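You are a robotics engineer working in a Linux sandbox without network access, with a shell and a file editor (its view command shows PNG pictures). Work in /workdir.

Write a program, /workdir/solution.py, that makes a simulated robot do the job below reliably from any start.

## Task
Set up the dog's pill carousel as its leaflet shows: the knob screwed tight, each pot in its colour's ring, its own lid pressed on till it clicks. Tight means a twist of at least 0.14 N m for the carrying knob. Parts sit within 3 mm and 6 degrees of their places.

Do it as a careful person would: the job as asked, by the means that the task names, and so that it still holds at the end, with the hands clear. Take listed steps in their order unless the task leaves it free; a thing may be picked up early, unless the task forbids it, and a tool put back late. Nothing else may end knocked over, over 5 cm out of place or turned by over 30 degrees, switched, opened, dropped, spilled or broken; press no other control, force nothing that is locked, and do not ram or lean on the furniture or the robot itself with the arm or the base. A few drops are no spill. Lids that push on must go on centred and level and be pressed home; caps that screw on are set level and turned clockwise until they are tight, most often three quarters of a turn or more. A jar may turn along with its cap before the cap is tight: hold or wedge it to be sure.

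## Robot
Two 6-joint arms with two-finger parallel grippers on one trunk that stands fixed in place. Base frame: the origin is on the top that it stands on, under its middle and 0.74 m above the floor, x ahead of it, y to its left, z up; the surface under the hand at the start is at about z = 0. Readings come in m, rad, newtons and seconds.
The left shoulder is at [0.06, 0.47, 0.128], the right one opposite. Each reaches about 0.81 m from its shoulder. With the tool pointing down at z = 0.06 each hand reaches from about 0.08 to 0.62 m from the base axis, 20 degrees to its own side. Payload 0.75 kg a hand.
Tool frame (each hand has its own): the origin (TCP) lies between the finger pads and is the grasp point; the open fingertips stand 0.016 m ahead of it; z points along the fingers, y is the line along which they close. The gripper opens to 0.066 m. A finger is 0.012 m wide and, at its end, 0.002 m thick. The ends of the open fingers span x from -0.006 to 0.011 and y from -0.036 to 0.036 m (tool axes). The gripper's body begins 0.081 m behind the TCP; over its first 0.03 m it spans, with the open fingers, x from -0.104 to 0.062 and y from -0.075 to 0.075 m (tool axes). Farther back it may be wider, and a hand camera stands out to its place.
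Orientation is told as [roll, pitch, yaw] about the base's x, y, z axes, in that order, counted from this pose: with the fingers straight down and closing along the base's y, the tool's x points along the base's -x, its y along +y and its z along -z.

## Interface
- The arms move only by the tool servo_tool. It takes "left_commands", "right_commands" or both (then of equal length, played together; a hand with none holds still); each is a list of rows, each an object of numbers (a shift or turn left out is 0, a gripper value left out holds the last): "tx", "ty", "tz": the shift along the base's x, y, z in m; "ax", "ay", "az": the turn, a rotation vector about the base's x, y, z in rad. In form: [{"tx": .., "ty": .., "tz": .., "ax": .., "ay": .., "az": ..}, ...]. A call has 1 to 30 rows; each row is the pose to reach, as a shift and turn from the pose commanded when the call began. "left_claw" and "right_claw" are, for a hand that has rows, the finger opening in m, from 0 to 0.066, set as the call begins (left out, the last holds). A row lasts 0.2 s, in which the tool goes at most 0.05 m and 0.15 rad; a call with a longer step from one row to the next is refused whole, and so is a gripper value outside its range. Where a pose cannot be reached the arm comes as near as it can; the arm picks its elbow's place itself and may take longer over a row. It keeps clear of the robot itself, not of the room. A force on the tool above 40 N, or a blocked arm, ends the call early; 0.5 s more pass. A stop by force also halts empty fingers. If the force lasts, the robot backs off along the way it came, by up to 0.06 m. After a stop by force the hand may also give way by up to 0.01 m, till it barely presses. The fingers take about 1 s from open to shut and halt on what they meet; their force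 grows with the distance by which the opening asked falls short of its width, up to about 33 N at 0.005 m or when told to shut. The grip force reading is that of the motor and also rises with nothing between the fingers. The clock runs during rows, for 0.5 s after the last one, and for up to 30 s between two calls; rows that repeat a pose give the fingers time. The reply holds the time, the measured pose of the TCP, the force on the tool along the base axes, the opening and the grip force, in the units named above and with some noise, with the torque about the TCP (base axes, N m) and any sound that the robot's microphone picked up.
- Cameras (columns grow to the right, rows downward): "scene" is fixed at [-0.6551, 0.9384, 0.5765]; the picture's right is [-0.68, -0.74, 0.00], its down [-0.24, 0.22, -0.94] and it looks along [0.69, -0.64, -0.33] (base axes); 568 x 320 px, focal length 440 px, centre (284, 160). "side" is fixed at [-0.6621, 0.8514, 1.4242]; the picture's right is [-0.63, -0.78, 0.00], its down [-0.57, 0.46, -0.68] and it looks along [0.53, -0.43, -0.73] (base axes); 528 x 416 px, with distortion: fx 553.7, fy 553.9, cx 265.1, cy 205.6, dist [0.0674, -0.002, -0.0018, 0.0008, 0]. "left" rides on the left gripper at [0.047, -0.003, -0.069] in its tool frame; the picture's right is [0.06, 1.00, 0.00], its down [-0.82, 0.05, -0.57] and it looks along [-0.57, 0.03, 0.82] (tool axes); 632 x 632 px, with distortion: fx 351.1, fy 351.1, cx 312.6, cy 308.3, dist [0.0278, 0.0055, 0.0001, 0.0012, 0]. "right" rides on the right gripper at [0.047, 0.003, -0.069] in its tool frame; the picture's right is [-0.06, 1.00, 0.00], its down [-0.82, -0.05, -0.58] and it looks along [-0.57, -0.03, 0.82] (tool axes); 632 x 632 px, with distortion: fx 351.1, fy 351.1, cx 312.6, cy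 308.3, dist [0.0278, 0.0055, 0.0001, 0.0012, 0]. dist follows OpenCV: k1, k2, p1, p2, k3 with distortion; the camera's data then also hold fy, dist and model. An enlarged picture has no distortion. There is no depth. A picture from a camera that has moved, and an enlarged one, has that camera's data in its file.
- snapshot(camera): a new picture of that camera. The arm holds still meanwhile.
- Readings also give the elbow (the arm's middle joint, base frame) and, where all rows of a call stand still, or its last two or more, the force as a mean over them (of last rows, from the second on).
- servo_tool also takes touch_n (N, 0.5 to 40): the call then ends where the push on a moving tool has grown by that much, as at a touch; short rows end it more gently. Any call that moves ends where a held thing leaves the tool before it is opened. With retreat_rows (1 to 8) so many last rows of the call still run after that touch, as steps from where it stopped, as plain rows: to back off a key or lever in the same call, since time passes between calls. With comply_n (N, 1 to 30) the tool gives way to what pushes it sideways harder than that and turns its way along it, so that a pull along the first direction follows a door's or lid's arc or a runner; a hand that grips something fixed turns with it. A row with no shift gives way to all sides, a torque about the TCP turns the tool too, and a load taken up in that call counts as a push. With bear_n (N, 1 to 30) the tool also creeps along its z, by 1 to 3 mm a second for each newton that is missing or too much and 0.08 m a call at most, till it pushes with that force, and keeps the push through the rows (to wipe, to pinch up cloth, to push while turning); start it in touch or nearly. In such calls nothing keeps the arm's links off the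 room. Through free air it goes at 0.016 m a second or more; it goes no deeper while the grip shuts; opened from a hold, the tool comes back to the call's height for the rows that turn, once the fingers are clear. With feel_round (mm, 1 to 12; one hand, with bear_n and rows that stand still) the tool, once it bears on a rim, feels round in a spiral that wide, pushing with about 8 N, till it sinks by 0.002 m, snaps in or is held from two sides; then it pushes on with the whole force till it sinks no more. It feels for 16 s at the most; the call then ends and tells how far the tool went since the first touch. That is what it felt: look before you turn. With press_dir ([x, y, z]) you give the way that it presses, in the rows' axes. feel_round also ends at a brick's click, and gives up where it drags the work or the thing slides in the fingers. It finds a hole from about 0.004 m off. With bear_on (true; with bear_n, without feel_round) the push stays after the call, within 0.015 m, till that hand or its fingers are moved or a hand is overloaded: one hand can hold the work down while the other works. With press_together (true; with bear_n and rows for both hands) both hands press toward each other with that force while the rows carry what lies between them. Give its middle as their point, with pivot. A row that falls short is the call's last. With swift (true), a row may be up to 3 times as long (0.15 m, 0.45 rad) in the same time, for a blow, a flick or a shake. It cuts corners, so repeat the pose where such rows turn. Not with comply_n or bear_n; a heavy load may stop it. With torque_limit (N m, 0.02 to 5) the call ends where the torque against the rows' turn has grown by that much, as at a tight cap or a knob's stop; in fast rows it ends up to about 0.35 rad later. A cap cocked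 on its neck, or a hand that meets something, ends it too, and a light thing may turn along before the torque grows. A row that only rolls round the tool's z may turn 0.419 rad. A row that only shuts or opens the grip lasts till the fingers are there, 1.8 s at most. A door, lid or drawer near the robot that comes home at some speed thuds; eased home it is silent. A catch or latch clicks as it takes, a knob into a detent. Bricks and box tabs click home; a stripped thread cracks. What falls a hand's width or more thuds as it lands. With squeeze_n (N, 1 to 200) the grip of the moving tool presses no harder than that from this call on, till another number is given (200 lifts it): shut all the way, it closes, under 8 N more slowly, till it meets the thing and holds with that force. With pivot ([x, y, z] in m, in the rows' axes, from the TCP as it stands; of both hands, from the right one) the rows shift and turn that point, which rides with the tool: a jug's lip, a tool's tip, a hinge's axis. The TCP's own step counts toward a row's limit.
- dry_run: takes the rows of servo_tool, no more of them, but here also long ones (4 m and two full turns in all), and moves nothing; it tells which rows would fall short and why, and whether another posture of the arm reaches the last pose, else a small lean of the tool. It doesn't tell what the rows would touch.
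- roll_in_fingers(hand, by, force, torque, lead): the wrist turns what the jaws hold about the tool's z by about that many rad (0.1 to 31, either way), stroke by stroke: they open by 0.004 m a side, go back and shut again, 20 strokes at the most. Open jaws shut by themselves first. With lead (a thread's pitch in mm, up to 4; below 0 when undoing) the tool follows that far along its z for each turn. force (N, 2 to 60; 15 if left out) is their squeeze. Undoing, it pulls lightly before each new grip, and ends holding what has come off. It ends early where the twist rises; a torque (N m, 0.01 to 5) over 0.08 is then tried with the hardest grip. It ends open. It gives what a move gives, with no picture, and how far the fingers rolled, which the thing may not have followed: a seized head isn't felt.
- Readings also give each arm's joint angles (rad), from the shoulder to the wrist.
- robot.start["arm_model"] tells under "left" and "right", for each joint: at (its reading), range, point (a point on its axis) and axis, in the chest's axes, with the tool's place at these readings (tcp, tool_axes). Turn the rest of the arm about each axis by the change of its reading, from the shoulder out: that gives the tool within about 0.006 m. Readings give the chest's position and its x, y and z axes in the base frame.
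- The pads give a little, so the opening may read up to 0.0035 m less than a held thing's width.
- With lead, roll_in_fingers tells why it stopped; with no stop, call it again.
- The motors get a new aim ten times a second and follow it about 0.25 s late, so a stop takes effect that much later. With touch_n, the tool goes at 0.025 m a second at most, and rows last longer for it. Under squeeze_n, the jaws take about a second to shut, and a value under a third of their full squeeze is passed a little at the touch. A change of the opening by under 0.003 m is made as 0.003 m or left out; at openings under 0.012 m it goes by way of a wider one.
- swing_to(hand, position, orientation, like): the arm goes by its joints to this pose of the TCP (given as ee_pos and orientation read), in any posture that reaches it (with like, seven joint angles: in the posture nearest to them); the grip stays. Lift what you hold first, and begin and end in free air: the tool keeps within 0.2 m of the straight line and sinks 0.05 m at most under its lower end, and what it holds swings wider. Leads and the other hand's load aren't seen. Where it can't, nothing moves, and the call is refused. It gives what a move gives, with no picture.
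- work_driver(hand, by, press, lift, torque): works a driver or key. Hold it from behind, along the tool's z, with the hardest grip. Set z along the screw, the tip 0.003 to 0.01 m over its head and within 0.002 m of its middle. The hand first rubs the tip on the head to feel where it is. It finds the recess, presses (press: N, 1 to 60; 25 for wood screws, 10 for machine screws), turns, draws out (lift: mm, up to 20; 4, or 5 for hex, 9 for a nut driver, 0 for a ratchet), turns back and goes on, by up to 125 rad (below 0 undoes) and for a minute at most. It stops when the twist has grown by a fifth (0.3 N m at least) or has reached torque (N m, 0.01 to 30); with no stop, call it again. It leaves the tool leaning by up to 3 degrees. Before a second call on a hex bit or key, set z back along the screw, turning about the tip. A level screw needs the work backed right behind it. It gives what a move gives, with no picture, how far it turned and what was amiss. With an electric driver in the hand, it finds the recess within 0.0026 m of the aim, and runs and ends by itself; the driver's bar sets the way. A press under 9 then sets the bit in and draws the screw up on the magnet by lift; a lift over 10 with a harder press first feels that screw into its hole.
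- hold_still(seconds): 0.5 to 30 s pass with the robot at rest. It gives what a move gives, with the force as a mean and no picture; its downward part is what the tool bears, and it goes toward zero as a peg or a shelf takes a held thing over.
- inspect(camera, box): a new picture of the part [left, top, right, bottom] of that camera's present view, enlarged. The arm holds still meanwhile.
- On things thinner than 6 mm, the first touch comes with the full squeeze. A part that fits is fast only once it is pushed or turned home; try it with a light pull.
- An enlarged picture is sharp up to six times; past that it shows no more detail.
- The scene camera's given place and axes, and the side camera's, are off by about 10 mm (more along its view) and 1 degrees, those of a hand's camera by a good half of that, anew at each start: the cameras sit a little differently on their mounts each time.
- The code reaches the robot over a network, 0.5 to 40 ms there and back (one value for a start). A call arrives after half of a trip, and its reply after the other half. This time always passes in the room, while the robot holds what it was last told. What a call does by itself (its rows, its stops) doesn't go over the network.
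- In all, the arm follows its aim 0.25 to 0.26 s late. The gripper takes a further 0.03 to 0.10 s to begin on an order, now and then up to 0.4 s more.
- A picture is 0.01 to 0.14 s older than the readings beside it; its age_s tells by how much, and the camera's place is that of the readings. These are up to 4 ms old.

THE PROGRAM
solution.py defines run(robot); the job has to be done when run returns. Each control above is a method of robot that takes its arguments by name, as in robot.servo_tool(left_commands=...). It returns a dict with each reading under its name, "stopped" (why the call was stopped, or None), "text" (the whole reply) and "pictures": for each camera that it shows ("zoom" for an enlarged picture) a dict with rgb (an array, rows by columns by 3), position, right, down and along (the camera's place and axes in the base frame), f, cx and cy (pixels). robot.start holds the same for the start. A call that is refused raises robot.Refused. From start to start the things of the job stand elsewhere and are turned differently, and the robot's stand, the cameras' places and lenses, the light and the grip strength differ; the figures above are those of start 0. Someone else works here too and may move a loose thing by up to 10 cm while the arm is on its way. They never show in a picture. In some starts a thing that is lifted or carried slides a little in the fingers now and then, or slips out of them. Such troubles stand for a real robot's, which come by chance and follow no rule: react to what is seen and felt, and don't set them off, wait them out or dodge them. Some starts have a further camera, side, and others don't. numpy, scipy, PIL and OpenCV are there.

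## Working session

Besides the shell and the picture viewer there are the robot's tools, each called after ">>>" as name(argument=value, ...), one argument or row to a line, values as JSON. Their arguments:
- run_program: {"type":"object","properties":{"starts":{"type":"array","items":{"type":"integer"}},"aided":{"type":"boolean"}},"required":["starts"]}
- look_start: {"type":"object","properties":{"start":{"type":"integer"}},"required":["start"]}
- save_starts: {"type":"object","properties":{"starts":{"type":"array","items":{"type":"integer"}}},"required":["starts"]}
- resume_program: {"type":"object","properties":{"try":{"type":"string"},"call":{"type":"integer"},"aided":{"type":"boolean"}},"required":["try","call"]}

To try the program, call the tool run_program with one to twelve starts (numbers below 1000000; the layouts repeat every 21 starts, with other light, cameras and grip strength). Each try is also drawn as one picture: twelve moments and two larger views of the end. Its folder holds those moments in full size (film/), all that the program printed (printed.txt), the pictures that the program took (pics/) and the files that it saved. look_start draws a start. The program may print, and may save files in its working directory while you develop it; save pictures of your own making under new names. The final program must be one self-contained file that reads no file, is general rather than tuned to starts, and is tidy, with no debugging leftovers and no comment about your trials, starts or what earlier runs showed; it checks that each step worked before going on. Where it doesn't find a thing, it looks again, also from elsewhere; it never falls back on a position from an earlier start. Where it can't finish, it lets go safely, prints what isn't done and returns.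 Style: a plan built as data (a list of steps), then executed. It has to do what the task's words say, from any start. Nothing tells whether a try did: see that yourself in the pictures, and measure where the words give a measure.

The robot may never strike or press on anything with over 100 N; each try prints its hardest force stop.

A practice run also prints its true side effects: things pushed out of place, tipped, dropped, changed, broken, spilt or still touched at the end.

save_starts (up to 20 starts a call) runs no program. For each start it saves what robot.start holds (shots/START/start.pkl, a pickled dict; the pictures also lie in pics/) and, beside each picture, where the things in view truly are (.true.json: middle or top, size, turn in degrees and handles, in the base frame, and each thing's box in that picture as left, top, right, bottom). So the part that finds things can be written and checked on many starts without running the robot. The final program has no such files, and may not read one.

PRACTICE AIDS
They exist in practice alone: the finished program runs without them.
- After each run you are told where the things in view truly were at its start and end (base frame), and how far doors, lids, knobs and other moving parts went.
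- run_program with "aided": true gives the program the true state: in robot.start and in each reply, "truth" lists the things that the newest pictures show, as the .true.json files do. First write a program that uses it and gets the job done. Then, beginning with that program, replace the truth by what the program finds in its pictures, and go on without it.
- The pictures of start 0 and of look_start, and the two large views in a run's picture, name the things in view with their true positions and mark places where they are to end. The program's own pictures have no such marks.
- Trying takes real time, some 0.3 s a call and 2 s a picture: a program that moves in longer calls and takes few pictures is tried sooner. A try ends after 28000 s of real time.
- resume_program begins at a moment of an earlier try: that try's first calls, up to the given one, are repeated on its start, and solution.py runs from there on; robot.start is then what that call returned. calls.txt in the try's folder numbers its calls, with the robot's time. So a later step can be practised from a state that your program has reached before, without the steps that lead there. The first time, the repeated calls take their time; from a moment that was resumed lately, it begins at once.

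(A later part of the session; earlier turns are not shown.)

```bash
cd /workdir; cat src/p4_bench.py src/p5_job.py
```

```text
# ------------------------------------------------------------------------------ the bench

LID_DEPTH = 0.009
MAP_CELL = 0.01
MAP_X, MAP_Y = np.arange(0.0, 0.9, MAP_CELL), np.arange(-0.9, 0.9, MAP_CELL)


@dataclass(eq=False)
class Part:
    kind: str
    colour: str
    pose: np.ndarray = None
    seated: bool = False
    clicked: bool = False
    lift: float = 0.0  # how far a seated part still is above its place
    last_seen: np.ndarray = None
    tried: list = field(default_factory=list)  # tool poses that have been used on it

    def __str__(self):
        return "the knob" if self.kind == "knob" else f"the {self.colour} {self.kind}"

    @property
    def seat(self):
        """Where it belongs, in the base's frame."""
        if self.kind == "knob":
            return pose(UP * BASE_TOP)
        return raised(ring_pose(self.colour), BASE_TOP + (HEIGHT["pot"] - LID_DEPTH) * (self.kind == "lid"))

    @property
    def middle(self):
        return self.pose[:3, 3] + self.pose[:3, 2] * HEIGHT[self.kind] / 2

    def lose(self):
        if self.pose is not None:
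            self.last_seen = self.middle
        self.pose, self.seated = None, False

    def solids(self, where=np.eye(4)):
        return part_solids(self.kind, self.colour, where)

    def looks_right(self, view, where):
        """Its own colour has to prevail, and the end that faces the camera has to be open or shut as it should."""
        if self.kind == "knob":
            return True
        patch = view.silhouette(self.solids(where)) > 0
        if max(COLOURS, key=lambda colour: view.masks[colour][patch].sum()) != self.colour:
            return False
        facing = unit(view.pose[:3, 3] - where[:3, 3]) @ where[:3, 2]
        inside, rim = (view.brightness(where, HEIGHT[self.kind] * (facing > 0), radius) for radius in (0.009, 0.0165))
        if min(len(inside), len(rim)) < 20 or abs(facing) < 0.3:
            return False
        return (np.median(inside) < 0.7 * np.percentile(rim, 75)) == ((self.kind == "pot") == (facing > 0))


def centred(kind, middle, axes):
    return pose(middle - axes[:, 2] * HEIGHT[kind] / 2, axes)


def lying(kind, middle, yaw):
    """The pose of a part on its side on the table, with its axis heading that way and its own x axis up."""
    droop = 0.04 if kind == "knob" else 0
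    axes = about(2, yaw) @ about(1, droop) @ np.array([[0, 0, 1], [0, -1, 0], [1, 0, 0]])
    return centred(kind, middle * [1, 1, 0] + UP * (RADIUS[kind] - droop * HEIGHT[kind] / 2), axes)


def resting(kind, where):
    """The nearest pose in which a part stands or lies on the table."""
    middle = where[:3, 3] + where[:3, 2] * HEIGHT[kind] / 2
    if abs(where[2, 2]) < 0.7:
        return lying(kind, middle, heading(where[:3, 2]))
    axes = swing(where[:3, 2], UP * np.sign(where[2, 2])) @ where[:3, :3]
    return centred(kind, middle * [1, 1, 0] + UP * HEIGHT[kind] / 2, axes)


def on_table(kind, where):
    rest = resting(kind, where)
    return abs(where[2, 3] - rest[2, 3]) < 0.006 and where[:3, 2] @ rest[:3, 2] > 0.99


def doubt_of(kind, where, spread):
    """How a loose part that is about in this pose may differ from it, along and about its own axes."""
    if not on_table(kind, where):
        return [spread, spread, spread, 25 * spread, 25 * spread, 1e-4]
    if abs(where[2, 2]) > 0.7:
        return [spread, spread, 0.0007, 0.004, 0.004, 1e-4]
    return [0.0007, spread, spread, 25 * spread, 0.004, 1e-4]


class Bench:
    """What is known about the table: the base, the parts, the robot's own fixtures and the backdrop."""

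    def __init__(self, shoulders):
        self.base = None
        self.parts = {(kind, colour): Part(kind, colour) for kind in ("pot", "lid") for colour in COLOURS}
        self.parts["knob", "grey"] = Part("knob", "grey")
        self.fixtures = [Solid(pose(), [(0, 0.048), (0.05, 0.048)], None),
                         Solid(pose(rotation=about(1, -0.27)), [(0, 0.036), (0.7, 0.036)], None)]
        for shoulder in shoulders:
            foot = pose(shoulder * [1, 1, 0])
            self.fixtures += [Solid(foot, [(0, 0.105), (0.02, 0.105)], None), Solid(foot, [(0, 0.065), (0.16, 0.065)], None)]
        self.bare = np.zeros((len(MAP_Y), len(MAP_X)), np.uint8)
        self.backdrop = np.full(len(MAP_Y), 0.4)

    def move_base(self, where):
        self.base = where
        for part in self.parts.values():
            if part.seated:
                part.pose = where @ raised(part.seat, part.lift)

    def loose(self, without=()):
        parts = [part for part in self.parts.values() if part.pose is not None and not part.seated]
        return [solid for part in parts if part not in without for solid in part.solids(part.pose)]

    def carousel(self, without=()):
        """The base with all that is seated on it, in its own frame."""
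        parts = [part for part in self.parts.values() if part.seated and part not in without]
        return base_solids() + [solid for part in parts for solid in part.solids(raised(part.seat, part.lift))]

    def solids(self, without=()):
        return self.loose(without) + (shifted(self.base, self.carousel(without)) if self.base is not None else [])

    def patches(self, view, part):
        """Patches of the part's colour that belong neither to the carousel nor to a part just made out."""
        return view.blobs(part.colour, view.explained | view.silhouette(shifted(self.base, self.carousel()[1:]), 2))

    def usual_poses(self, view, part):
        """Poses on the table that would explain a patch: the knob on its side, the other parts upright."""
        for blob in self.patches(view, part):
            around = (cv2.dilate(blob, round_kernel(9)) > cv2.dilate(blob, round_kernel(3))) & (view.fingers == 0)
            if view.masks["table"][around].sum() < 0.3 * around.sum():
                continue
            if part.kind == "knob":
                spots = view.on_plane(np.argwhere(blob)[::3, ::-1], RADIUS["knob"] - 0.0013)
                spread, axes = np.linalg.eigh(np.cov(spots[:, :2].T))
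                if 0.012 < spread[1] ** 0.5 < 0.045 and spread[0] ** 0.5 < 0.02:
                    yield from (lying("knob", spots.mean(0), heading(way * axes[:, 1])) for way in (1, -1))
                continue
            depth = cv2.distanceTransform(blob, cv2.DIST_L2, 5)
            for _ in range(2):
                _, radius, _, centre = cv2.minMaxLoc(depth)
                spot = view.on_plane(centre, HEIGHT[part.kind] / 2)[0]
                if 0.008 < radius * view.local(spot)[2] / view.focal[0] < 0.03:
                    yield pose(spot * [1, 1, 0])
                cv2.circle(depth, centre, round(1.5 * radius), 0, -1)

    def fallen_poses(self, view, part):
        """Poses that would explain a patch if the part has fallen: any way up, on the table or on the carousel."""
        kind, half = part.kind, HEIGHT[part.kind] / 2
        for blob in self.patches(view, part):
            centre = np.argwhere(blob).mean(0)[::-1]
            spot = view.on_plane(centre, half)[0]
            if not 0.015 < blob.sum() ** 0.5 * view.local(spot)[2] / view.focal[0] < 0.09:
                continue
            over_base = norm((spot - self.base[:3, 3])[:2]) < BASE_RADIUS + 0.04
            for floor in (0, BASE_TOP, RING_TOP, BASE_TOP + HEIGHT["pot"]) if over_base else (0,):
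                upright, lower = (view.on_plane(centre, floor + height)[0] for height in (half, RADIUS[kind]))
                yield from (centred(kind, upright, axes) for axes in (np.eye(3), FINGERS_DOWN))
                yield from (raised(lying(kind, lower, yaw), floor) for yaw in YAWS[::3])

    def spot(self, view, part, fallen=False):
        """The best fit of a loose part in this picture, or None; a pot and its lid compete for the same patches."""
        rivals = [rival for rival in self.parts.values() if rival.colour == part.colour and not rival.seated]
        others = self.solids(rivals)

        def fits(rival):
            guesses = [*self.usual_poses(view, rival), *(self.fallen_poses(view, rival) if fallen else [])]
            found = [view.fit(rival.solids(), guess, doubt_of(rival.kind, guess, 0.01), 0.008, others)
                     for guess in guesses if norm(view.local(guess[:3, 3])) < 0.6]
            return [fit for fit in found if fit.support > 0.5 and fit.count > 25 and rival.looks_right(view, fit.pose)]

        own = fits(part)
        for other in [fit for rival in rivals if own and rival is not part for fit in fits(rival)]:
            own = [fit for fit in own if fit.support > other.support or norm((fit.pose - other.pose)[:2, 3]) > 0.025]
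        return max(own, key=lambda fit: fit.support, default=None)

    def map_table(self, view):
        """Note where bare table is seen. The backdrop (leaflet, wall) begins where it ends, row by row."""
        cells = np.stack(np.meshgrid(MAP_X, MAP_Y, [0.0]), -1)[:, :, 0]
        clear = cv2.morphologyEx(view.masks["table"], cv2.MORPH_OPEN, round_kernel(4))
        self.bare |= view.sample(clear, view.pixels(cells)) & (norm(cells - view.pose[:3, 3], axis=2) < 0.7)
        self.bare |= distance_to(Solid(self.base, DISC, None), cells) < 0.02
        hidden = cv2.morphologyEx(1 - self.bare, cv2.MORPH_OPEN, round_kernel(4)) & (MAP_X > 0.4)
        self.backdrop = MAP_X[hidden.argmax(1)]

    def clearance(self, tools, points, without=()):
        """For each tool pose, the least distance of these points of the hand from anything on the table."""
        points = placed(tools, points)
        gap = np.full(points.shape[:-1], 1.0)
        low, high = points.reshape(-1, 3).min(0) - 0.17, points.reshape(-1, 3).max(0) + 0.17
        for solid in self.solids(without) + self.fixtures:
            if (solid.pose[:2, 3] > low[:2]).all() and (solid.pose[:2, 3] < high[:2]).all():
                gap = np.minimum(gap, distance_to(solid, points))
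        nearest = np.min([np.roll(self.backdrop, k) for k in range(-2, 3)], 0)
        limit = np.minimum(np.interp(points[..., 1], MAP_Y, nearest) + 0.35 * points[..., 2], max(nearest.max(), 0.6))
        return np.minimum(gap, limit - points[..., 0]).min(-1)

    def free_spots(self, part, shoulders, radius):
        """Places near the part where that radius of table is open, well within reach from these shoulders."""
        spots = np.stack(np.meshgrid(np.arange(0.08, 0.5, 0.03), np.arange(-0.6, 0.6, 0.03), [0.0]), -1).reshape(-1, 3)
        reach = norm((spots[:, None] - shoulders)[..., :2], axis=2)
        room = self.clearance(pose(spots), np.array([UP * 0.01]), [part]) - radius
        cost = (norm(spots - part.middle, axis=1) + 10 * np.maximum(0.05 - room, 0)
                + 10 * np.maximum(np.abs(reach - 0.41) - 0.11, 0).max(1))
        cost[room < 0.012] = np.inf
        chosen = []
        while len(chosen) < 6 and np.isfinite(cost.min()):
            chosen.append(spots[cost.argmin()])
            cost[norm(spots - chosen[-1], axis=1) < 0.05] = np.inf
        return np.reshape(chosen, (-1, 3))
# ------------------------------------------------------------------------------ getting about

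BASE_DOUBT = [0.02] * 3 + [0.1] * 3
DRAWN_IN = [-0.16, 1.7, 0, 1.6]
# Where a hand looks from to cover its side of the table: azimuth and radius from the shoulder, height, lean.
SWEEP = np.array([(-0.3, 0.2, 0.27, 0.3), (0.35, 0.3, 0.3, 0.1), (0.95, 0.36, 0.28, 0.1),
                  (0.8, 0.22, 0.27, 0.3), (1.6, 0.24, 0.27, 0.3)])


class Robot:
    """Both arms at the bench: moving clear of things, and looking for them."""

    def __init__(self, robot):
        self.arms = [Arm(robot, side) for side in ("left", "right")]
        self.bench = Bench([arm.shoulder for arm in self.arms])
        self.dice = np.random.default_rng(0)

    def other(self, arm):
        return self.arms[arm is self.arms[0]]

    def nearest_first(self, point):
        return sorted(self.arms, key=lambda arm: norm(point - arm.shoulder))

    def gap(self, arm, tools, points, part):
        """For each tool pose, how far these points of the hand stay from everything but the table and the part."""
        return np.minimum(self.bench.clearance(tools, points, [part]), arm.guard_gap(tools, points))

    def room(self, arm, tools):
        """Clearance of the hand and its load from things and from the layer over the table, at each tool pose."""
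        points = [BODY_POINTS, both_fingers(arm.width)]
        if arm.load:
            points += [placed(arm.in_hand, rim_points(profile, 10)) for profile in SHAPES[arm.load.kind]]
        points = np.vstack(points)
        return np.minimum(self.gap(arm, tools, points, arm.load), lowest(tools, points) - 0.02)

    def routes(self, arm, ends):
        """Joint paths between two tool poses: ever higher arcs, then drawn in, then by way of some third posture."""
        first, last = arm.inverse(ends)

        def tops(heights):
            return np.clip(arm.inverse(np.array(list(map(raised, ends, heights)))), JOINT_LOW, JOINT_HIGH)

        for height in (0, 0.08, 0.11, 0.14, 0.18, 0.23):
            yield np.array([first, *tops(np.maximum(height - ends[:, 2, 3], 0)), last])
        up, down = tops(np.maximum(0.15 - ends[:, 2, 3], 0))
        yield np.array([first, up, np.r_[up[0], DRAWN_IN, up[5]], np.r_[down[0], DRAWN_IN, down[5]], down, last])
        for _ in range(80):
            up, down = tops(self.dice.uniform(0, 0.1, 2))
            via = up + (down - up) * self.dice.random(6) + self.dice.normal(0, 0.15, 6)
            yield np.array([first, up, np.clip(via, JOINT_LOW, JOINT_HIGH), down, last])

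    def travel(self, arm, goal):
        """Take the hand to a pose, by the first route that keeps clear of everything."""
        ends = np.array([arm.pose, goal])
        at_ends = self.room(arm, ends)
        best = (-np.inf, None)
        for k, route in enumerate(self.routes(arm, ends)):
            path = arm.spaced(route, 0.015)
            tools = arm.forward(path)
            away = norm((tools[:, None] - ends)[..., :2, 3], axis=2)
            spare = (self.room(arm, tools) - np.minimum((at_ends - 0.002 + 0.3 * away).min(1), 0.025)).min()
            best = max(best, (spare, path), key=lambda option: option[0])
            if spare >= 0:
                break
        if k > 5: log('  route', k, round(best[0], 4), at_ends.round(3), arm.inverse(ends).round(2).tolist())
        if best[0] < -0.012:
            raise Trouble(f"the {arm.side} arm has no clear way")
        arm.follow(best[1][1:])

    def park(self, arm):
        """Lift the hand and swing it aside, out of the other arm's way."""
        goal = pose(arm.shoulder * [1, 1, 0] + [0.25, 0, 0.24], hand_axes(0, 0))
        if arm.miss(goal) > 0.04:
            self.travel(arm, goal)

    def viewpoints(self, arm, target, distances, leans):
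        """Clear tool poses within reach, from which the target shows between the fingers."""
        ray = arm.camera[:3, :3] @ unit([0, -0.3, 1])
        yaw, lean, distance = (grid.ravel() for grid in np.meshgrid(YAWS[::2], leans, distances))
        axes = hand_axes(yaw, lean)
        tools = pose(target - (axes @ (arm.camera[:3, 3] + distance[:, None] * ray)[..., None])[..., 0], axes)
        tools = tools[arm.reaches(tools) & ((axes @ ray)[:, 2] < -0.6) & (tools[:, 2, 3] > 0.09)]
        return tools[self.room(arm, tools) > 0.025] if len(tools) else tools

    def sweep(self, arm, stray=0):
        """Pictures from high up that cover the arm's side of the table."""
        self.park(self.other(arm))
        for azimuth, radius, height, lean in SWEEP + stray * self.dice.uniform(-1, 1, SWEEP.shape) * [0.3, 0.03, 0.02, 0.2]:
            axes = about(2, azimuth * arm.inward)
            self.travel(arm, pose(arm.shoulder * [1, 1, 0] + axes @ [radius, 0, height], axes @ hand_axes(0, lean)))
            yield arm.look()

    def views_of(self, point, distance, count):
        """Pictures of a place on the table from several sides, the handiest first."""
        arm = self.nearest_first(point)[0]
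        self.park(self.other(arm))
        tools = self.viewpoints(arm, point * [1, 1, 0], [distance], (0.6, 0.4, 0.2, 0, -0.2))
        for _ in range(count):
            if len(tools):
                chosen = tools[norm(arm.inverse(tools) - arm.q, axis=1).argmin()]
                tools = tools[tools[:, :3, 1] @ chosen[:3, 1] < 0.3]
                self.travel(arm, chosen)
                yield arm.look()

    def search(self, point):
        """Pictures for finding a lost thing: of the place where it was, then of the whole table."""
        if point is not None:
            yield from self.views_of(point, 0.3, 3)
        for arm in self.arms if point is None else self.nearest_first(point):
            yield from self.sweep(arm, stray=1)

    def find(self, part):
        """Look for a part; near where it was last seen, it may have fallen."""
        for view in self.search(part.last_seen):
            fit = self.bench.spot(view, part, fallen=part.last_seen is not None)
            if fit:
                part.pose = fit.pose
                log('  found', part, part.middle.round(3), part.pose[:3, 2].round(2), round(fit.support, 2))
                return
        raise Trouble(f"{part} is not to be seen")

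    def spot_base(self, view):
        """Fit the base wherever it shows in the picture."""
        guess = view.search_base()
        fit = None if guess is None else view.fit(self.bench.carousel(), guess, BASE_DOUBT, 0.02)
        return fit if fit and fit.support > 0.35 and fit.count > 150 else None

    def find_base(self):
        for view in self.search(self.bench.base[:3, 3]):
            fit = self.spot_base(view)
            if fit:
                self.bench.move_base(level(fit.pose))
                log('  found base', fit.pose[:3, 3].round(3), round(fit.support, 2))
                return
        raise Trouble("the base is not to be seen")

    def calibrate(self, arm):
        """Look at the base from many postures, and solve for the arm's errors. Returns the base's pose."""
        self.park(self.other(arm))
        sightings = []

        def note(view):
            fit = self.spot_base(view)
            if fit:
                sightings.append(sighting(view, fit))
                arm.errors, base, misfit = solve_errors(arm, sightings)
                self.bench.move_base(base)
                self.bench.map_table(view)
                log('calib', arm.side, round(fit.support, 2), round(misfit, 2), base[:2, 3].round(4), arm.q.round(2))
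            return fit

        for _ in range(16):
            if not sightings:
                if not (note(arm.look()) or any(map(note, self.sweep(arm))) or any(map(note, self.sweep(arm, stray=1)))):
                    raise Trouble("the base is not to be seen")
            tools = self.viewpoints(arm, self.bench.base[:3, 3], (0.19, 0.25, 0.33), np.arange(-0.6, 0.9, 0.2))
            joints = arm.inverse(tools) * [1, 1, 1, 1, 1, 0.4]
            used = np.array([q for q, _, _ in sightings]) * [1, 1, 1, 1, 1, 0.4]
            self.travel(arm, tools[norm(joints[:, None] - used, axis=2).min(1).argmax()])
            if not note(arm.look()):
                any(map(note, self.sweep(arm)))
            if len(sightings) >= 9:
                arm.calibrated = True
                return self.bench.base
        raise Trouble(f"the {arm.side} arm could not be calibrated")

    def agree(self, bases):
        """No arm can tell the offset of its own waist; choose both so that they see the base at one place."""
        def turned(offsets):
            return [pose(arm.shoulder, about(2, offset)) @ pose(-arm.shoulder) @ bases[arm]
                    for arm, offset in zip(self.arms, offsets)]

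        def misfit(offsets):
            left, right = turned(offsets)
            return np.r_[untwist(inv(left) @ right)[[0, 1, 5]] / [0.001, 0.001, 0.004], offsets / ERROR_DOUBT[0]]

        best = least_squares(misfit, np.zeros(2))
        log('agree', best.x, best.cost)
        if best.cost > 15:
            return False
        for arm, offset in zip(self.arms, best.x):
            arm.errors[0] += offset
        self.bench.move_base(turned(best.x)[1])
        return True

    def calibrate_arms(self):
        """Calibrate each arm, and once more if they disagree, as they do when the base is moved in between."""
        bases = {}
        for arm in self.arms * 2:
            bases[arm] = self.calibrate(arm)
            if len(bases) == 2 and self.agree(bases):
                return

    def survey(self):
        """Look the table over, and note where it is bare and where the loose parts are."""
        self.bench.bare[:] = 0
        best = {}
        for arm in self.arms[::-1]:
            for view in self.sweep(arm):
                self.bench.map_table(view)
                for key, part in self.bench.parts.items():
                    fit = None if part.seated else self.bench.spot(view, part)
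                    if fit and fit.support * fit.count ** 0.25 > best.get(key, 0):
                        best[key], part.pose = fit.support * fit.count ** 0.25, fit.pose
        for part in self.bench.parts.values():
            if part.pose is None:
                with suppress(Trouble):
                    self.find(part)
        log(self.bench.base[:3, 3].round(4), [(str(p), None if p.pose is None else p.middle.round(3).tolist()) for p in self.bench.parts.values()])
```

```bash
cd /workdir; cat src/p6_hands.py
```

```text
# ------------------------------------------------------------------------------ handling

PAD = np.array([0.0, 0.0, 0.01])
HOVER = 0.045
# Where parts are gripped: how far up their axis, and how wide they are there.
HOLDS = {"pot": (0.022, 0.036), "lid": (0.0085, 0.0424), "knob": (0.067, 0.0316), "shaft": (0.036, 0.016)}
SPINS = pose(rotation=about(2, YAWS))
HELD_DOUBT = np.array([0.0015, 0.001, 0.004, 0.01, 0.06, 1e-4])


def leans_round(best, spread, step, weight):
    """Angles between a grip and its part's axis, each with a penalty that grows from the best one on."""
    offsets = sorted(np.arange(-round(spread / step), round(spread / step) + 1) * step, key=abs)
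    return [(way * (best + offset), weight * abs(offset)) for offset in offsets for way in ((-1, 1) if best else (1,))]


SEATING_LEANS = leans_round(0, 0.48, 0.08, 4)
STANDING_LEANS = leans_round(0, 0.88, 0.08, 4)
RIGHTING_LEANS = leans_round(1.0, 0.4, 0.1, 2)
LYING_LEANS = leans_round(np.pi / 2, 0.6, 0.15, 2)
TURNING_LEANS = leans_round(0.75 * np.pi, 0.1, 0.05, 2)

Move = namedtuple("Move", "cost arm span pick put seating", defaults=(None,) * 5)
NO_MOVE = Move(np.inf)


def cheapest(moves):
    return min(moves, key=lambda move: move.cost)


def grip_on(hold, lean):
    """The tool's pose in a part's frame; the fingers close along the part's y axis."""
    height, pad = HOLDS[hold][0], PAD
    if hold in ("pot", "lid"):
        height, pad = height + 0.007 * abs(np.sin(lean)), PAD + [TIP[0], 0, 0]
        if abs(lean) > 0.65 * np.pi:
            height = HEIGHT[hold] - height
    return pose(UP * height, hand_axes(0, lean)) @ pose(-pad)


class Handler(Robot):
    """Choosing grips, and picking and putting parts by eye."""

    def cost(self, arm, tools, part, span, margin):
        """How awkward each tool pose is for taking or leaving a part; infinite where it is impossible.

        The margin is the room that is wanted beside the fingers. Poses that have been tried before cost more.
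        """
        cost = np.full(len(tools), np.inf)
        good = (np.abs(tools[:, 2, 1]) < 0.52) & (lowest(tools, BODY_POINTS) > 0.01)
        good &= (lowest(tools, both_fingers(span + 0.016)) > 0) & arm.reaches(tools) & arm.reaches(raised(tools, 0.02))
        if good.any():
            tools, q = tools[good], arm.inverse(tools[good])
            body = np.minimum(self.gap(arm, tools, BODY_POINTS, part), lowest(tools, BODY_POINTS))
            fingers = self.gap(arm, tools, both_fingers(span + 0.005), part)
            cramped = np.maximum(1 - body / 0.025, 0) ** 2 + np.maximum(1 - fingers / margin, 0) ** 2
            strained = 3 * np.maximum(0.75 - q[:, 2], 0) + 2 * np.maximum(0.5 - q[:, 4], 0) + 0.02 * q[:, 5] ** 2
            repeated = sum(norm(steps(earlier, tools) / np.repeat([0.015, 0.3], 3), axis=1) < 1 for earlier in part.tried)
            cost[good] = (np.where((body > 0.002) & (fingers > 0), 0, np.inf)
                          + 3 * cramped + strained + 3 * np.abs(tools[:, 2, 1]) + repeated)
        return cost

    def put_cost(self, arm, puts, part, span, seating):
        """At a ring, the camera is best outside the base, from where it sees the other rings."""
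        cost = self.cost(arm, puts, part, span, 0.008 if seating else 0.015)
        if seating and part.kind != "knob":
            cost += 0.5 - 0.5 * puts[:, :3, 0] @ self.bench.base[:3, :3] @ unit(part.seat[:3, 3] * [1, 1, 0])
        return cost

    def opening_for(self, arm, tool, part, span):
        """The opening that leaves the fingers as far from the part as from anything else."""
        def slack(opening):
            fingers = both_fingers(opening)
            sunk = abs(tool[2, 1]) > 0.1 and lowest(tool, fingers) < 0.0005
            return min((opening - span) / 2, self.gap(arm, tool[None], fingers, part)[0], 0 if sunk else 1)

        return max(np.minimum(span + np.arange(0.006, 0.031, 0.002), OPEN), key=slack)

    def plan(self, arm, part, goals, leans, hold, seating=False):
        """The easiest way for the arm to take the part and bring it to one of these poses."""
        best, span = NO_MOVE, HOLDS[hold][1]
        for lean, penalty in leans:
            if penalty < best.cost and len(goals):
                grips = SPINS @ grip_on(hold, lean)
                picks, puts = part.pose @ grips, np.vstack([goal @ grips for goal in goals])
                taking = penalty + self.cost(arm, picks, part, span, 0.02)
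                if taking.min() < best.cost:
                    leaving = self.put_cost(arm, puts, part, span, seating)
                    best = cheapest([best, Move(taking.min() + leaving.min(), arm, span, picks[taking.argmin()],
                                                puts[leaving.argmin()], seating)])
        return best

    def best_at_seat(self, part):
        """The arm and the tool pose with which the part's seat is easiest to work on."""
        best, span = NO_MOVE, HOLDS[part.kind][1]
        for lean, penalty in SEATING_LEANS[:1] if part.kind == "knob" else SEATING_LEANS:
            puts = self.bench.base @ part.seat @ SPINS @ grip_on(part.kind, lean)
            for arm in self.arms if penalty < best.cost else []:
                cost = penalty + self.put_cost(arm, puts, part, span, True)
                best = cheapest([best, Move(cost.min(), arm, span, None, puts[cost.argmin()], True)])
        return best

    def stands(self, part, arms):
        """Poses in which the part can be stood on the table, within reach of these arms."""
        return pose(self.bench.free_spots(part, [arm.shoulder for arm in arms], RADIUS[part.kind]))

    def beds(self, part, arm):
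        """Poses in which the part can be laid on its side, such that the arm can stand it up from there."""
        return [lying(part.kind, spot, heading(spot - arm.shoulder) + angle)
                for spot in self.bench.free_spots(part, [arm.shoulder], 0.04) for angle in (-1.6, 1.6)]

    def choose(self, part, bother):
        """The part's next move: to its seat, or to where it is easier to take, if that is worth the bother."""
        ideal, kind = self.best_at_seat(part), part.kind
        if not ideal.arm:
            return NO_MOVE
        log('  ideal', ideal.arm.side, round(ideal.cost, 2))

        def to_stand(leans):
            return cheapest(self.plan(arm, part, self.stands(part, [arm, ideal.arm]), leans, kind) for arm in self.arms)

        def to_bed(leans, hold):
            return cheapest(self.plan(arm, part, self.beds(part, arm), leans, hold) for arm in self.arms)

        if tilt(part.pose) > 0.75 * np.pi:
            return to_bed(TURNING_LEANS, kind)
        if tilt(part.pose) > 0.25 * np.pi:
            move, extra = to_stand(RIGHTING_LEANS), 3 * bother
            other = to_bed(LYING_LEANS, "shaft" if kind == "knob" else kind) if move.cost > extra else NO_MOVE
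        else:
            leans = SEATING_LEANS[:1] if kind == "knob" else SEATING_LEANS
            move = cheapest(self.plan(arm, part, [self.bench.base @ part.seat], leans, kind, True) for arm in self.arms)
            extra = ideal.cost + bother
            other = to_stand(STANDING_LEANS) if move.cost > extra else NO_MOVE
        return other if other.cost + extra < move.cost else move

    def fetch(self, part):
        """Take a part in a grip that can seat it; it may have to be stood up or brought nearer first."""
        for bother in (0.8, 2, 4, 8, 16):
            if part.pose is None:
                self.find(part)
            if on_table(part.kind, part.pose):
                part.pose = resting(part.kind, part.pose)
            move = self.choose(part, bother)
            if not move.arm:
                break
            log(part, 'direct' if move.seating else 'relay', move.arm.side, round(move.cost, 2), 'lean', np.arccos(np.clip(-move.pick[:3, 2] @ part.pose[:3, 2], -1, 1)).round(2), 'at', part.middle.round(3), 'to', move.put[:3, 3].round(3), 'q', move.arm.inverse(np.array([move.pick, move.put])).round(2).tolist(), 't', move.arm.reply['clock'])
            self.pick(part, move)
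            if move.seating:
                return move
            self.set_down(move.arm, move.put)
        part.lose()
        raise Trouble(f"there is no good grip on {part}")

    def refit(self, view, part, search):
        """Bring a loose part's pose up to date; it has to be about where it was."""
        doubt = doubt_of(part.kind, part.pose, 0.005)
        fit = view.fit(part.solids(), part.pose, doubt, search, self.bench.solids([part]))
        log('  refit', round(fit.support, 2), fit.count, (untwist(inv(part.pose) @ fit.pose) * 1000).round(1))
        if fit.support < 0.35:
            fit = self.bench.spot(view, part)
            if not fit:
                part.lose()
                raise Trouble(f"{part} is not where it was")
            if norm(fit.pose[:3, 3] - part.pose[:3, 3]) > 0.015 or fit.pose[:3, 2] @ part.pose[:3, 2] < 0.95:
                part.pose = fit.pose
                raise Trouble(f"{part} has moved")
            fit = view.fit(part.solids(), pose(fit.pose[:3, 3], part.pose[:3, :3]), doubt, 0.003)
        part.pose = fit.pose

    def glance(self, view, known):
        """Note any other loose parts that show nearby in the picture, as they may have been moved."""
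        view.explained = view.silhouette(known.solids(known.pose), 4)
        for part in self.bench.parts.values():
            fit = None if part.seated or part is known else self.bench.spot(view, part)
            if fit and fit.support > 0.65 and norm(fit.pose[:2, 3] - view.tool[:2, 3]) < 0.15:
                if part.pose is None or norm(fit.pose[:3, 3] - part.pose[:3, 3]) > 0.008: log('  glance', part, None if part.pose is None else part.pose[:3, 3].round(3), fit.pose[:3, 3].round(3), round(fit.support, 2))
                part.pose = fit.pose

    def pick(self, part, move):
        arm, relative = move.arm, inv(part.pose) @ move.pick
        part.tried += [move.pick, move.put]
        self.park(self.other(arm))
        arm.claw(self.opening_for(arm, move.pick, part, move.span))
        self.travel(arm, raised(move.pick, HOVER))
        view = arm.look()
        self.refit(view, part, 0.012)
        self.glance(view, part)
        if self.bench.clearance((part.pose @ relative)[None], both_fingers(arm.opening), [part]) < -0.002:
            raise Trouble(f"something is in the way of {part}")
        arm.settle(raised(part.pose @ relative, 0.03), (arm.opening - move.span) / 7, 3)
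        arm.slide(raised(part.pose @ relative, 0.005))
        self.refit(arm.look(), part, 0.004)
        arm.settle(part.pose @ relative, 0.001)
        log('  at grip', (untwist(inv(part.pose @ relative) @ arm.pose) * 1000).round(1), round(arm.opening, 3))
        if arm.miss(part.pose @ relative) > 0.004:
            raise Trouble(f"the hand does not get to {part}")
        if not arm.grip(move.span):
            raise Trouble(f"the fingers missed {part}")
        view = arm.look()
        self.refit(view, part, 0.003)
        arm.load, arm.in_hand = part, inv(view.tool) @ part.pose
        arm.slide(raised(arm.pose, 0.025))
        self.check_load(arm, arm.look())

    def check_load(self, arm, view):
        """Measure how the part lies in the fingers."""
        part = arm.load
        guess, others = view.tool @ arm.in_hand, self.bench.solids([part])
        fit = view.fit(part.solids(), guess, [1e-4] * 3 + [1e-3] * 3, 0.0005, others)
        loose = view.fit(part.solids(), guess, HELD_DOUBT, 0.004, others)
        if max(fit.support, loose.support) < 0.35:
            loose = view.fit(part.solids(), guess, 3 * HELD_DOUBT, 0.01, others)
        log('  held', round(fit.support, 2), round(loose.support, 2), fit.count, (untwist(inv(guess) @ loose.pose) * 1000).round(1), arm.width)
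        if loose.support > fit.support + 0.25:
            fit = loose
            arm.in_hand = inv(view.tool) @ fit.pose
            log('  SLID')
        part.pose = view.tool @ arm.in_hand
        if not arm.holding or (fit.support < 0.15 and fit.count > 20):
            raise Trouble(f"{part} has slipped")

    def check_base(self, view, search=0.004, without=()):
        """Bring the base's pose up to date. It may have turned a little, but has to be about where it was."""
        base, body = self.bench.base, self.bench.carousel(without)
        others = self.bench.loose() + [solid for part in without if part.seated for solid in part.solids(part.pose)]
        fit = view.fit(body, base, [0.003, 0.003, 0.001, 0.004, 0.004, 0.02], search, others)
        log('  base', round(fit.support, 2), fit.count, (untwist(inv(base) @ fit.pose) * 1000).round(1))
        if fit.support < 0.4:
            guesses = base @ pose(rotation=about(2, np.linspace(-0.6, 0.3, 7)))
            fits = [view.fit(body, guess, [0.01, 0.01, 0.001, 0.004, 0.004, 0.1], 0.012, others) for guess in guesses]
            fit = max([fit] + fits, key=lambda option: option.support)
            log('  base again', round(fit.support, 2), fit.count, (untwist(inv(base) @ fit.pose) * 1000).round(1))
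        if fit.support < 0.28:
            raise Trouble("the base is not where it was")
        self.bench.move_base(fit.pose)

    @staticmethod
    def aligned(arm, goal):
        """The tool pose, nearest to the present one, that brings the held part into the goal's place and axis."""
        now = arm.pose @ arm.in_hand
        return pose(goal[:3, 3], swing(now[:3, 2], goal[:3, 2]) @ now[:3, :3]) @ inv(arm.in_hand)

    def let_go(self, arm):
        """Open the fingers as far as there is room, and lift them straight off the part."""
        part, arm.load = arm.load, None
        log('  before', (arm.pose[:3, 3] * 1000).round(1))
        arm.relax()
        held = arm.pose
        part.pose = held @ arm.in_hand
        arm.claw(self.opening_for(arm, held, part, arm.span))
        log('  let go', (held[:3, 3] * 1000).round(1), (untwist(inv(held) @ arm.pose) * 1000).round(1), round(arm.opening, 3))
        arm.follow(arm.inverse(np.array([raised(held, height) for height in (0.002, 0.015, 0.03, HOVER)])), 0.007)
        log('  lifted', (untwist(inv(raised(held, HOVER)) @ arm.pose) * 1000).round(1))

    def set_down(self, arm, put):
        """Put the held part on the table."""
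        part = arm.load
        spot = resting(part.kind, put @ arm.in_hand)
        self.travel(arm, raised(put, 0.03))
        view = arm.look()
        self.check_load(arm, view)
        self.glance(view, part)
        if self.bench.clearance(spot[None], np.vstack([rim_points(p, 12) for p in SHAPES[part.kind]]), [part]) < 0.002:
            raise Trouble(f"the place meant for {part} is taken")
        goal = self.aligned(arm, spot)
        arm.settle(raised(goal, 0.006), 0.002)
        arm.slide(raised(goal, -0.002), free=False)
        log('  down', (untwist(inv(goal) @ arm.pose) * 1000).round(1), arm.reply[arm.side + '_contact_force'])
        self.let_go(arm)
        part.pose = resting(part.kind, part.pose)
```

```bash
cd /workdir; cat src/p7_steps.py; cat dev/hooks.py
```

```text
# ------------------------------------------------------------------------------ the job

# How far above its place a part first meets its seat, and where it comes to rest before it is pressed or screwed.
ENTRY = {"pot": RING_TOP - BASE_TOP, "lid": LID_DEPTH, "knob": STUD_TOP - BASE_TOP}
REST = {"pot": 0.0, "lid": 0.002, "knob": 0.0073}
EASY_REACH = 0.555
PITCH = 0.00125
ROLL_LIMIT = 2.7
TIGHT = 0.14
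WRIST_FRICTION = 0.08
ATTEMPTS = 5


def is_home(offset):
    return norm(offset[:2]) < 0.0022 and offset[2] < 0.0024 and norm(offset[3:5]) < 0.07


class Job(Handler):
    """The steps of the plan. Each checks its own result, raises Trouble if that is not right, and can be repeated."""

    shaken = True

    def hover_over(self, part):
        """Bring the handiest hand over a part's seat. Returns that move."""
        move = self.best_at_seat(part)
        if not move.arm:
            raise Trouble(f"no hand gets to the place of {part}")
        self.park(self.other(move.arm))
        self.travel(move.arm, raised(move.put, HOVER))
        return move

    def draw_base_near(self):
        """If the base stands too far off, hook the shut fingers into its nearest ring and draw it in."""
        bench = self.bench
        for _ in range(3):
            shoulder = self.nearest_first(bench.base[:3, 3])[0].shoulder
            way = (shoulder - bench.base[:3, 3]) * [1, 1, 0]
            if norm(way) < EASY_REACH:
                return
            pulls = about(2, np.array([0, -0.25, 0.25, -0.5, 0.5])) @ unit(way) * (norm(way) - EASY_REACH + 0.02)
            room = [min(distance_to(solid, bench.base[:3, 3] + pull) for solid in bench.loose()) for pull in pulls]
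            pull = pulls[np.minimum(room, BASE_RADIUS + 0.02).argmax()]
            pot = min((bench.parts["pot", colour] for colour in COLOURS),
                      key=lambda part: -(bench.base @ part.seat)[:3, 3] @ pull)
            move = self.hover_over(pot)
            arm, relative = move.arm, inv(bench.base) @ raised(move.put, -0.011)
            self.check_base(arm.look(), 0.012)
            hook, slack = bench.base @ relative, 0.012 * unit(pull)
            arm.claw(0)
            arm.settle(raised(hook, 0.015), 0.002)
            arm.slide(hook)
            arm.slide(pose(pull + slack) @ hook, free=False)
            arm.slide(pose(pull) @ hook, free=False)
            arm.slide(raised(pose(pull) @ hook, HOVER))
            arm.claw(OPEN)
            self.find_base()
        raise Trouble("the base does not come nearer")

    def insert(self, part):
        """Fetch a part and lower it into its seat. Returns the arm, which still holds it."""
        move = self.fetch(part)
        arm, entry, rest = move.arm, ENTRY[part.kind], REST[part.kind]
        self.travel(arm, raised(move.put, entry + 0.035))
        self.line_up(arm, entry + 0.012, 0.003, search=0.012)
        arm.heard = ""
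        for _ in range(3):
            goal = self.line_up(arm, entry + 0.003, 0.0008)
            arm.slide(raised(goal, max(entry - 0.006, rest - 0.001)), 0.004, free=False)
            log('  enter', ((arm.pose - goal)[:3, 3] * 1000).round(1), arm.reply[arm.side + '_contact_force'])
            arm.sink(7)
            log('  rest', ((arm.pose - goal)[:3, 3] * 1000).round(1), arm.reply[arm.side + '_contact_force'])
            if (arm.pose - goal)[2, 3] > rest + 0.0015:
                arm.feel_in()
                log('  felt', ((arm.pose - goal)[:3, 3] * 1000).round(1), arm.reply[arm.side + '_contact_force'])
                arm.sink(7)
                log('  rest', ((arm.pose - goal)[:3, 3] * 1000).round(1), arm.reply[arm.side + '_contact_force'])
            if (arm.pose - goal)[2, 3] < rest + 0.002 or "snap" in arm.heard:
                return arm
            arm.slide(raised(arm.pose, entry + 0.008 - (arm.pose - goal)[2, 3]))
        raise Trouble(f"{part} does not go in")

    def line_up(self, arm, height, within, search=0.004):
        """Bring the held part that high over its seat, by eye. Returns the tool pose that seats it."""
        view = arm.look()
        self.check_load(arm, view)
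        self.check_base(view, search)
        goal = self.aligned(arm, self.bench.base @ arm.load.seat)
        arm.settle(raised(goal, height), within, 5)
        log('  over', ((arm.pose - goal)[:3, 3] * 1000).round(1))
        return goal

    def release(self, arm):
        arm.load.seated = True
        self.let_go(arm)
        self.bench.move_base(self.bench.base)

    def offset(self, view, part):
        """How a seated part lies against its place, along and about its axes; None if the picture does not tell."""
        self.check_base(view, 0.008, [part])
        seat, others = self.bench.base @ part.seat, self.bench.solids([part])
        fit = view.fit(part.solids(), part.pose, [0.001, 0.001, 0.002, 0.03, 0.03, 1e-4], 0.003, others)
        if fit.support < 0.6:
            askew = max((view.fit(part.solids(), raised(part.pose, lift), [0.004] * 3 + [0.15, 0.15, 1e-4], 0.008, others)
                         for lift in (0, 0.005, 0.011)), key=lambda option: option.support)
            log('  askew?', round(fit.support, 2), round(askew.support, 2), (untwist(inv(seat) @ askew.pose) * 1000).round(1))
            fit = askew if askew.support > max(fit.support + 0.25, 0.5) else fit
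        log('  seat', part, round(fit.support, 2), fit.count, (untwist(inv(seat) @ fit.pose) * 1000).round(1))
        return untwist(inv(seat) @ fit.pose) if fit.support > 0.25 else None

    def examine(self, arm, part):
        """A seated part's offset, as seen from where the hand is, or else from other sides."""
        for view in chain([arm.look()], self.views_of(part.middle, 0.2, 3)):
            offset = self.offset(view, part)
            if offset is not None:
                return offset
        part.lose()
        raise Trouble(f"{part} is not in its place")

    def unseat(self, part, offset):
        """Note that a part has to be taken up again from where it has stuck."""
        part.seated, part.pose = False, self.bench.base @ part.seat @ twist(offset)
        raise Trouble(f"{part} sits askew")

    # ---- the knob

    def fit_knob(self, knob):
        if not knob.seated:
            arm = self.insert(knob)
            knob.lift = REST["knob"]
            self.stroke(arm, knob, WRIST_FRICTION)
            self.release(arm)
        self.tighten(knob)

    @staticmethod
    def screw(arm, knob, pace, count, **options):
        """Roll the wrist clockwise in so many rows, following the thread down. Tells whether it was stopped."""
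        before = arm.command[5]
        rolls = np.unique(np.minimum(before + pace * np.arange(1, count + 1), ROLL_LIMIT))
        rows = np.tile(arm.command, (len(rolls), 1))
        rows[:, 5] = rolls
        sinking = pose(np.outer(before - rolls, UP * PITCH / (2 * np.pi)))
        stopped = arm.servo(arm.inverse(sinking @ arm.forward(rows)), **options)
        knob.lift -= (arm.command[5] - before) * PITCH / (2 * np.pi)
        log('  turn', arm.q[5].round(2), arm.reply[arm.side + '_contact_force'], arm.reply[arm.side + '_moment'], 'lift', round(knob.lift * 1000, 1))
        if stopped and "torque" not in stopped:
            raise Trouble(f"the {arm.side} arm was stopped: {stopped}")
        return bool(stopped)

    def stroke(self, arm, knob, friction):
        """Turn the held knob to the end of the wrist's range; tells whether it got tight before that.

        Where the twist rises, it goes on in small steps. The knob is tight when the twist is well above
        what is asked, or stays above that for so long that the base must be turning along.
        """
        while arm.command[5] < ROLL_LIMIT - 0.01:
            if self.screw(arm, knob, 0.14 if knob.lift > 0.002 else 0.06, MOST_ROWS, torque_limit=0.2):
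                twists = []
                while arm.command[5] < ROLL_LIMIT - 0.01 and (len(twists) < 6 or np.median(twists[-5:]) > TIGHT):
                    self.screw(arm, knob, 0.008, 2)
                    twists.append(arm.torque - friction)
                    if twists[-1] > 2.5 * TIGHT or len(twists) > 45:
                        return True
        return False

    def tighten(self, knob):
        """Turn the knob down its thread, stroke by stroke."""
        arm, frictions = self.nearest_first(knob.middle)[0], [WRIST_FRICTION]

        def grip():
            q = arm.inverse(knob.pose @ grip_on("knob", 0))
            return arm.forward(np.r_[q[:5], -ROLL_LIMIT])

        def measure():
            offset = self.offset(arm.look(), knob)
            knob.lift = max(knob.lift if offset is None else offset[2], 0)
            self.bench.move_base(self.bench.base)

        self.park(self.other(arm))
        arm.claw(0.05)
        self.travel(arm, raised(grip(), 0.03))
        measure()
        for _ in range(14):
            arm.follow(arm.inverse(grip()), 0.045)
            frictions.append(abs(arm.torque))
            measure()
            arm.settle(grip(), 0.001, 3)
            if not arm.grip(HOLDS["knob"][1]):
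                knob.lose()
                raise Trouble("the knob is not on its stud")
            tight = self.stroke(arm, knob, max(np.median(frictions), WRIST_FRICTION))
            arm.relax()
            arm.claw(0.05)
            self.bench.move_base(self.bench.base)
            if tight:
                arm.slide(raised(arm.pose, 0.03))
                measure()
                if knob.lift > 0.0025:
                    raise Trouble("the knob jams above its seat")
                knob.lift = 0.0
                return
        raise Trouble("the knob does not get tight")

    # ---- pots and lids

    def seat_pot(self, pot):
        if pot.seated:
            arm = self.hover_over(pot).arm
        else:
            arm = self.insert(pot)
            self.release(arm)
        offset = self.examine(arm, pot)
        if not is_home(offset):
            self.unseat(pot, offset)

    def close_lid(self, lid):
        if lid.seated:
            arm = self.hover_over(lid).arm
        else:
            arm = self.insert(lid)
            self.press_home(arm, lid, (12, 16, 20, 24))
            self.release(arm)
        offset = self.examine(arm, lid)
        if not (lid.clicked and is_home(offset)) and (lid.clicked or offset[2] < 0.006):
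            offset = self.examine(self.push_on(lid, offset), lid)
        if not lid.clicked and offset[2] > 0.004:
            self.unseat(lid, offset)
        if not (lid.clicked and is_home(offset)):
            raise Trouble(f"{lid} is not home")

    @staticmethod
    def press_home(arm, lid, forces):
        """Bear down harder and harder, until a click is heard or the hand has sunk farther than the lid can."""
        start = arm.pose
        with suppress(Trouble):
            for force in forces:
                if "snap" in arm.heard or (start - arm.pose)[2, 3] > 0.004 + lid.lift:
                    break
                arm.press(force)
                log('  press', force, ((arm.pose - start)[:3, 3] * 1000).round(1), arm.reply[arm.side + '_contact_force'], arm.reply[arm.side + '_moment'])
        lid.clicked |= "snap" in arm.heard

    def push_on(self, lid, offset):
        """Press on a lid with the shut fingertips, at its high side if it is tilted. Returns the arm."""
        arm = self.hover_over(lid).arm
        self.check_base(arm.look(), 0.008, [lid])
        side = np.clip(0.12 * np.array([-offset[4], offset[3]]), -0.01, 0.01)
        top = placed(self.bench.base @ lid.seat @ twist(offset), np.array([[*side, HEIGHT["lid"]]]))[0]
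        goal = pose(top, arm.pose[:3, :3]) @ pose(-TIP)
        arm.claw(0)
        arm.settle(raised(goal, 0.008), 0.001)
        arm.heard, lid.lift = "", 0.002 + max(offset[2], 0)
        arm.slide(raised(goal, -0.001), 0.004, free=False)
        self.press_home(arm, lid, (6, 10, 14) if lid.clicked else (10, 16, 22, 27, 32, 36))
        lid.lift = 0.0
        arm.relax()
        arm.slide(raised(arm.pose, HOVER))
        arm.claw(OPEN)
        return arm

    # ---- running the plan

    @staticmethod
    def back_off(arm):
        """Take an arm in hand and lift it clear. It keeps what it carries, and lets go of anything else."""
        arm.reset()
        if arm.load and not arm.holding:
            arm.load.pose = arm.pose @ arm.in_hand
            arm.load.lose()
            arm.load = None
        if not arm.load and arm.opening < arm.width - 0.008:
            arm.claw(min(arm.width + 0.008, OPEN))
        if arm.pose[2, 3] < 0.12:
            arm.slide(raised(arm.pose, 0.04))
        if not arm.load:
            arm.claw(OPEN)

    def put_aside(self, arm):
        """Put what the hand holds on open table, by touch."""
        part = arm.load
        goals = [*self.stands(part, [arm]), *(self.beds(part, arm) if part.kind == "knob" else [])]
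        puts = np.vstack([goal @ SPINS for goal in goals]) @ inv(arm.in_hand)
        costs = self.put_cost(arm, puts, part, arm.span, False)
        self.travel(arm, raised(puts[np.lexsort((puts[:, 2, 2], costs))[0]], 0.02))
        arm.lower_to_touch()
        self.let_go(arm)
        part.pose = resting(part.kind, part.pose)

    def recover(self):
        """Lift the hands clear, make sure of the base, and put down what is still held."""
        for arm in self.arms:
            self.back_off(arm)
        if all(arm.calibrated for arm in self.arms):
            with suppress(Trouble):
                self.find_base()
        for arm in self.arms:
            if arm.load:
                self.put_aside(arm)

    def stand_back(self):
        for arm in self.arms:
            self.park(arm)

    def perform(self, step):
        """Do a step, recovering and trying again after whatever goes wrong; tells whether it got done."""
        for _ in range(ATTEMPTS):
            try:
                log('STEP', step.name, _dump(self, step.name))
                if self.shaken:
                    self.recover()
                self.shaken = True
                step.action(self, *(self.bench.parts[key] for key in step.parts))
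                self.shaken = False
                return True
            except Exception as trouble:
                print(f"{step.name}: {trouble}")
                log('TROUBLE', step.name, str(trouble)[:150], max(arm.reply['clock'] for arm in self.arms), '' if isinstance(trouble, Trouble) else __import__('traceback').format_exc())
        return False


Step = namedtuple("Step", "name action parts needs", defaults=((), None))
PLAN = [
    Step("calibrate the arms", Job.calibrate_arms),
    Step("survey the table", Job.survey, (), "calibrate the arms"),
    Step("have the base within reach", Job.draw_base_near, (), "survey the table"),
    Step("screw the knob tight", Job.fit_knob, [("knob", "grey")], "survey the table"),
    *(Step(f"seat the {c} pot", Job.seat_pot, [("pot", c)], "survey the table") for c in COLOURS),
    *(Step(f"press the {c} lid on", Job.close_lid, [("lid", c)], f"seat the {c} pot") for c in COLOURS),
    *(Step(f"check the {c} pot and lid", Job.close_lid, [("lid", c)], f"press the {c} lid on") for c in COLOURS),
    Step("take the hands clear", Job.stand_back),
]


def run(robot):
    job, undone = Job(robot), []
    for step in PLAN:
        if step.needs in undone or not job.perform(step):
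            undone.append(step.name)
    print("Not done: " + "; ".join(undone) if undone else "The pill carousel is set up.")
    log('END', undone)
import pickle as _pickle
_out, _jobs, _calls = [], [], [0]
def log(*a):
    if not _out: _out.append(open('out.txt','w')); np.set_printoptions(linewidth=200,suppress=True)
    if isinstance(a[0],str) and a[0]=='  pic': print(f'  #{a[1]}',end='',file=_out[0])
    else: print(*a,file=_out[0],flush=True)
def _state(job):
    B=job.bench; key={id(p):k for k,p in B.parts.items()}
    arms=[dict({k:getattr(a,k) for k in 'mount shoulder lengths errors calibrated opening in_hand span command lead band way'.split()},load=key.get(id(a.load)),reply={k:v for k,v in a.reply.items() if k not in('pictures','text','truth','arm_model')}) for a in job.arms]
    return dict(arms=arms,base=B.base,backdrop=B.backdrop,bare=B.bare,parts={k:dict(vars(p)) for k,p in B.parts.items()},shaken=job.shaken)
def _restore(job,s):
    B=job.bench; B.base,B.backdrop,B.bare,job.shaken=s['base'],s['backdrop'],s['bare'],s['shaken']
    for k,d in s['parts'].items(): vars(B.parts[k]).update(d)
    for a,d in zip(job.arms,s['arms']): vars(a).update(d); a.load=B.parts.get(d['load'])
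def _dump(job,tag):
    if job is not None: _jobs[:]=[job]
    if _jobs and _calls[0]>=0:
        with open('states.pkl','ab') as f: _pickle.dump((_calls[0],tag,_state(_jobs[0])),f)
    return _calls[0]
class _Counted:
    def __init__(s,robot): s._r=robot; s.start=robot.start; s.Refused=robot.Refused
    def __getattr__(s,k):
        def call(**kw):
            _calls[0]+=1
            return getattr(s._r,k)(**kw)
        return call
_run=run
def run(robot): _run(_Counted(robot))
```

```bash
cd /workdir/dev; cat plansim.py; cat fr2.py; cat ed.py; cat mm.sh; wc -l mock.py core.py; nproc; free -g
```

```text
"""walk through the plan with true positions, teleporting the parts"""
from k3 import *
import sys,io,contextlib
for n in map(int,sys.argv[1:]):
  for flip in (0,1):
    R,T=world(n); B=R.bench; k=B.parts['knob','grey']
    k.pose=lying('knob',np.array(T[-1]['centre']),np.radians(T[-1]['yaw'])+flip*np.pi)
    out=[]; t0=time.time()
    for p in [k]+list(B.parts.values())[:14*flip]:
        s=''
        for bother in (0.8,2,4,8,16):
            with contextlib.redirect_stdout(io.StringIO()): m=R.choose(p,bother)
            if not m.arm: s+='NONE'; break
            s+=m.arm.side[0].upper() if m.seating else m.arm.side[0]
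            grip=inv(p.pose)@m.pick; op=R.opening_for(m.arm,m.pick,p,m.span)
            gg=m.arm.guard_gap(m.pick[None],np.vstack([BODY_POINTS,both_fingers(op)]))[0]
            if op<min(m.span+.02,.065) or gg<.012: s+=f'[{(op-m.span)*500:.0f},{gg*1000:.0f}]'
            if m.seating:
                s+=f'{m.cost:.1f}'+(f'/{np.arccos(min(1,-grip[2,2])):.2f}' if grip[2,2]>-.999 else ''); break
            if m.cost>1: s+=f'({m.cost:.1f})'
            p.pose=resting(p.kind,m.put@inv(grip))
        p.seated=True; B.move_base(B.base); out.append(s)
    print(n,' '.join(out),round(time.time()-t0),end=' | ' if not flip else '\n')
from fr import *
import plot
A=[]
for run in sorted(os.path.basename(x) for x in glob.glob('/workdir/runs/029*')):
    for side in('left','right'):
        D=data(run,side); A.append(D); out=f'{run[4:]} {side[0]} n{len(D)} '
        for j,cols in((0,[]),(1,[12,13]),(2,[13]),(3,[27]),(4,[14]),(5,[])):
            X=np.c_[D[:,15+j],D[:,cols]] ; y=D[:,j]; c=np.linalg.lstsq(X,y,rcond=None)[0]
            out+=f'| j{j} b{c[0]*1000:.1f} g{(c[1:]*1000).round().astype(int)} r{(y-X@c).std()*1000:.1f} '
        print(out)
D=np.vstack(A); lever=.306*D[:,12]+.25*D[:,13]
for w in(1,-1):
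    for lo in np.arange(.1,.6,.1):
        m=(D[:,16]==w)&(lever>lo)&(lever<lo+.1); print(w,round(lo,1),m.sum(),(np.percentile(D[m,1],[10,25,50,75,90])*1000).round(1),'tau',np.percentile(D[m,7],[10,50,90]).round(1))
def sub(f,a,b,n=1):
    import glob
    f=glob.glob(f'/workdir/src/{f}*.py')[0]
    s=open(f).read(); assert s.count(a)>=1,(f,a); assert n==0 or s.count(a)==n,(f,a,s.count(a)); open(f,'w').write(s.replace(a,b))
def between(f,a,b,new):
    """replace from the start of a up to (not including) b"""
    import glob
    f=glob.glob(f'/workdir/src/{f}*.py')[0]
    s=open(f).read(); assert s.count(a)==1,(f,a,s.count(a)); i=s.index(a); j=len(s) if b is None else s.index(b,i+1); open(f,'w').write(s[:i]+new+s[j:])
#!/bin/bash
# mm.sh rate seed starts...
r=$1; s=$2; shift 2
printf '%s\n' "$@" | xargs -P2 -I{} sh -c "OMP_NUM_THREADS=1 timeout 900 python mock.py {} $r $s > mo/m{}_$s.txt 2>&1"
for n in "$@"; do echo "== $n"; grep -E "TROUBLE|RESULT|Error|>>>|Not done" mo/m${n}_$s.txt | cut -c1-170 | head -${H:-30}; done
  148 mock.py
   49 core.py
  197 total
2
               total        used        free      shared  buff/cache   available
Mem:               3           0           3           0           0           3
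Swap:              0           0           0
```

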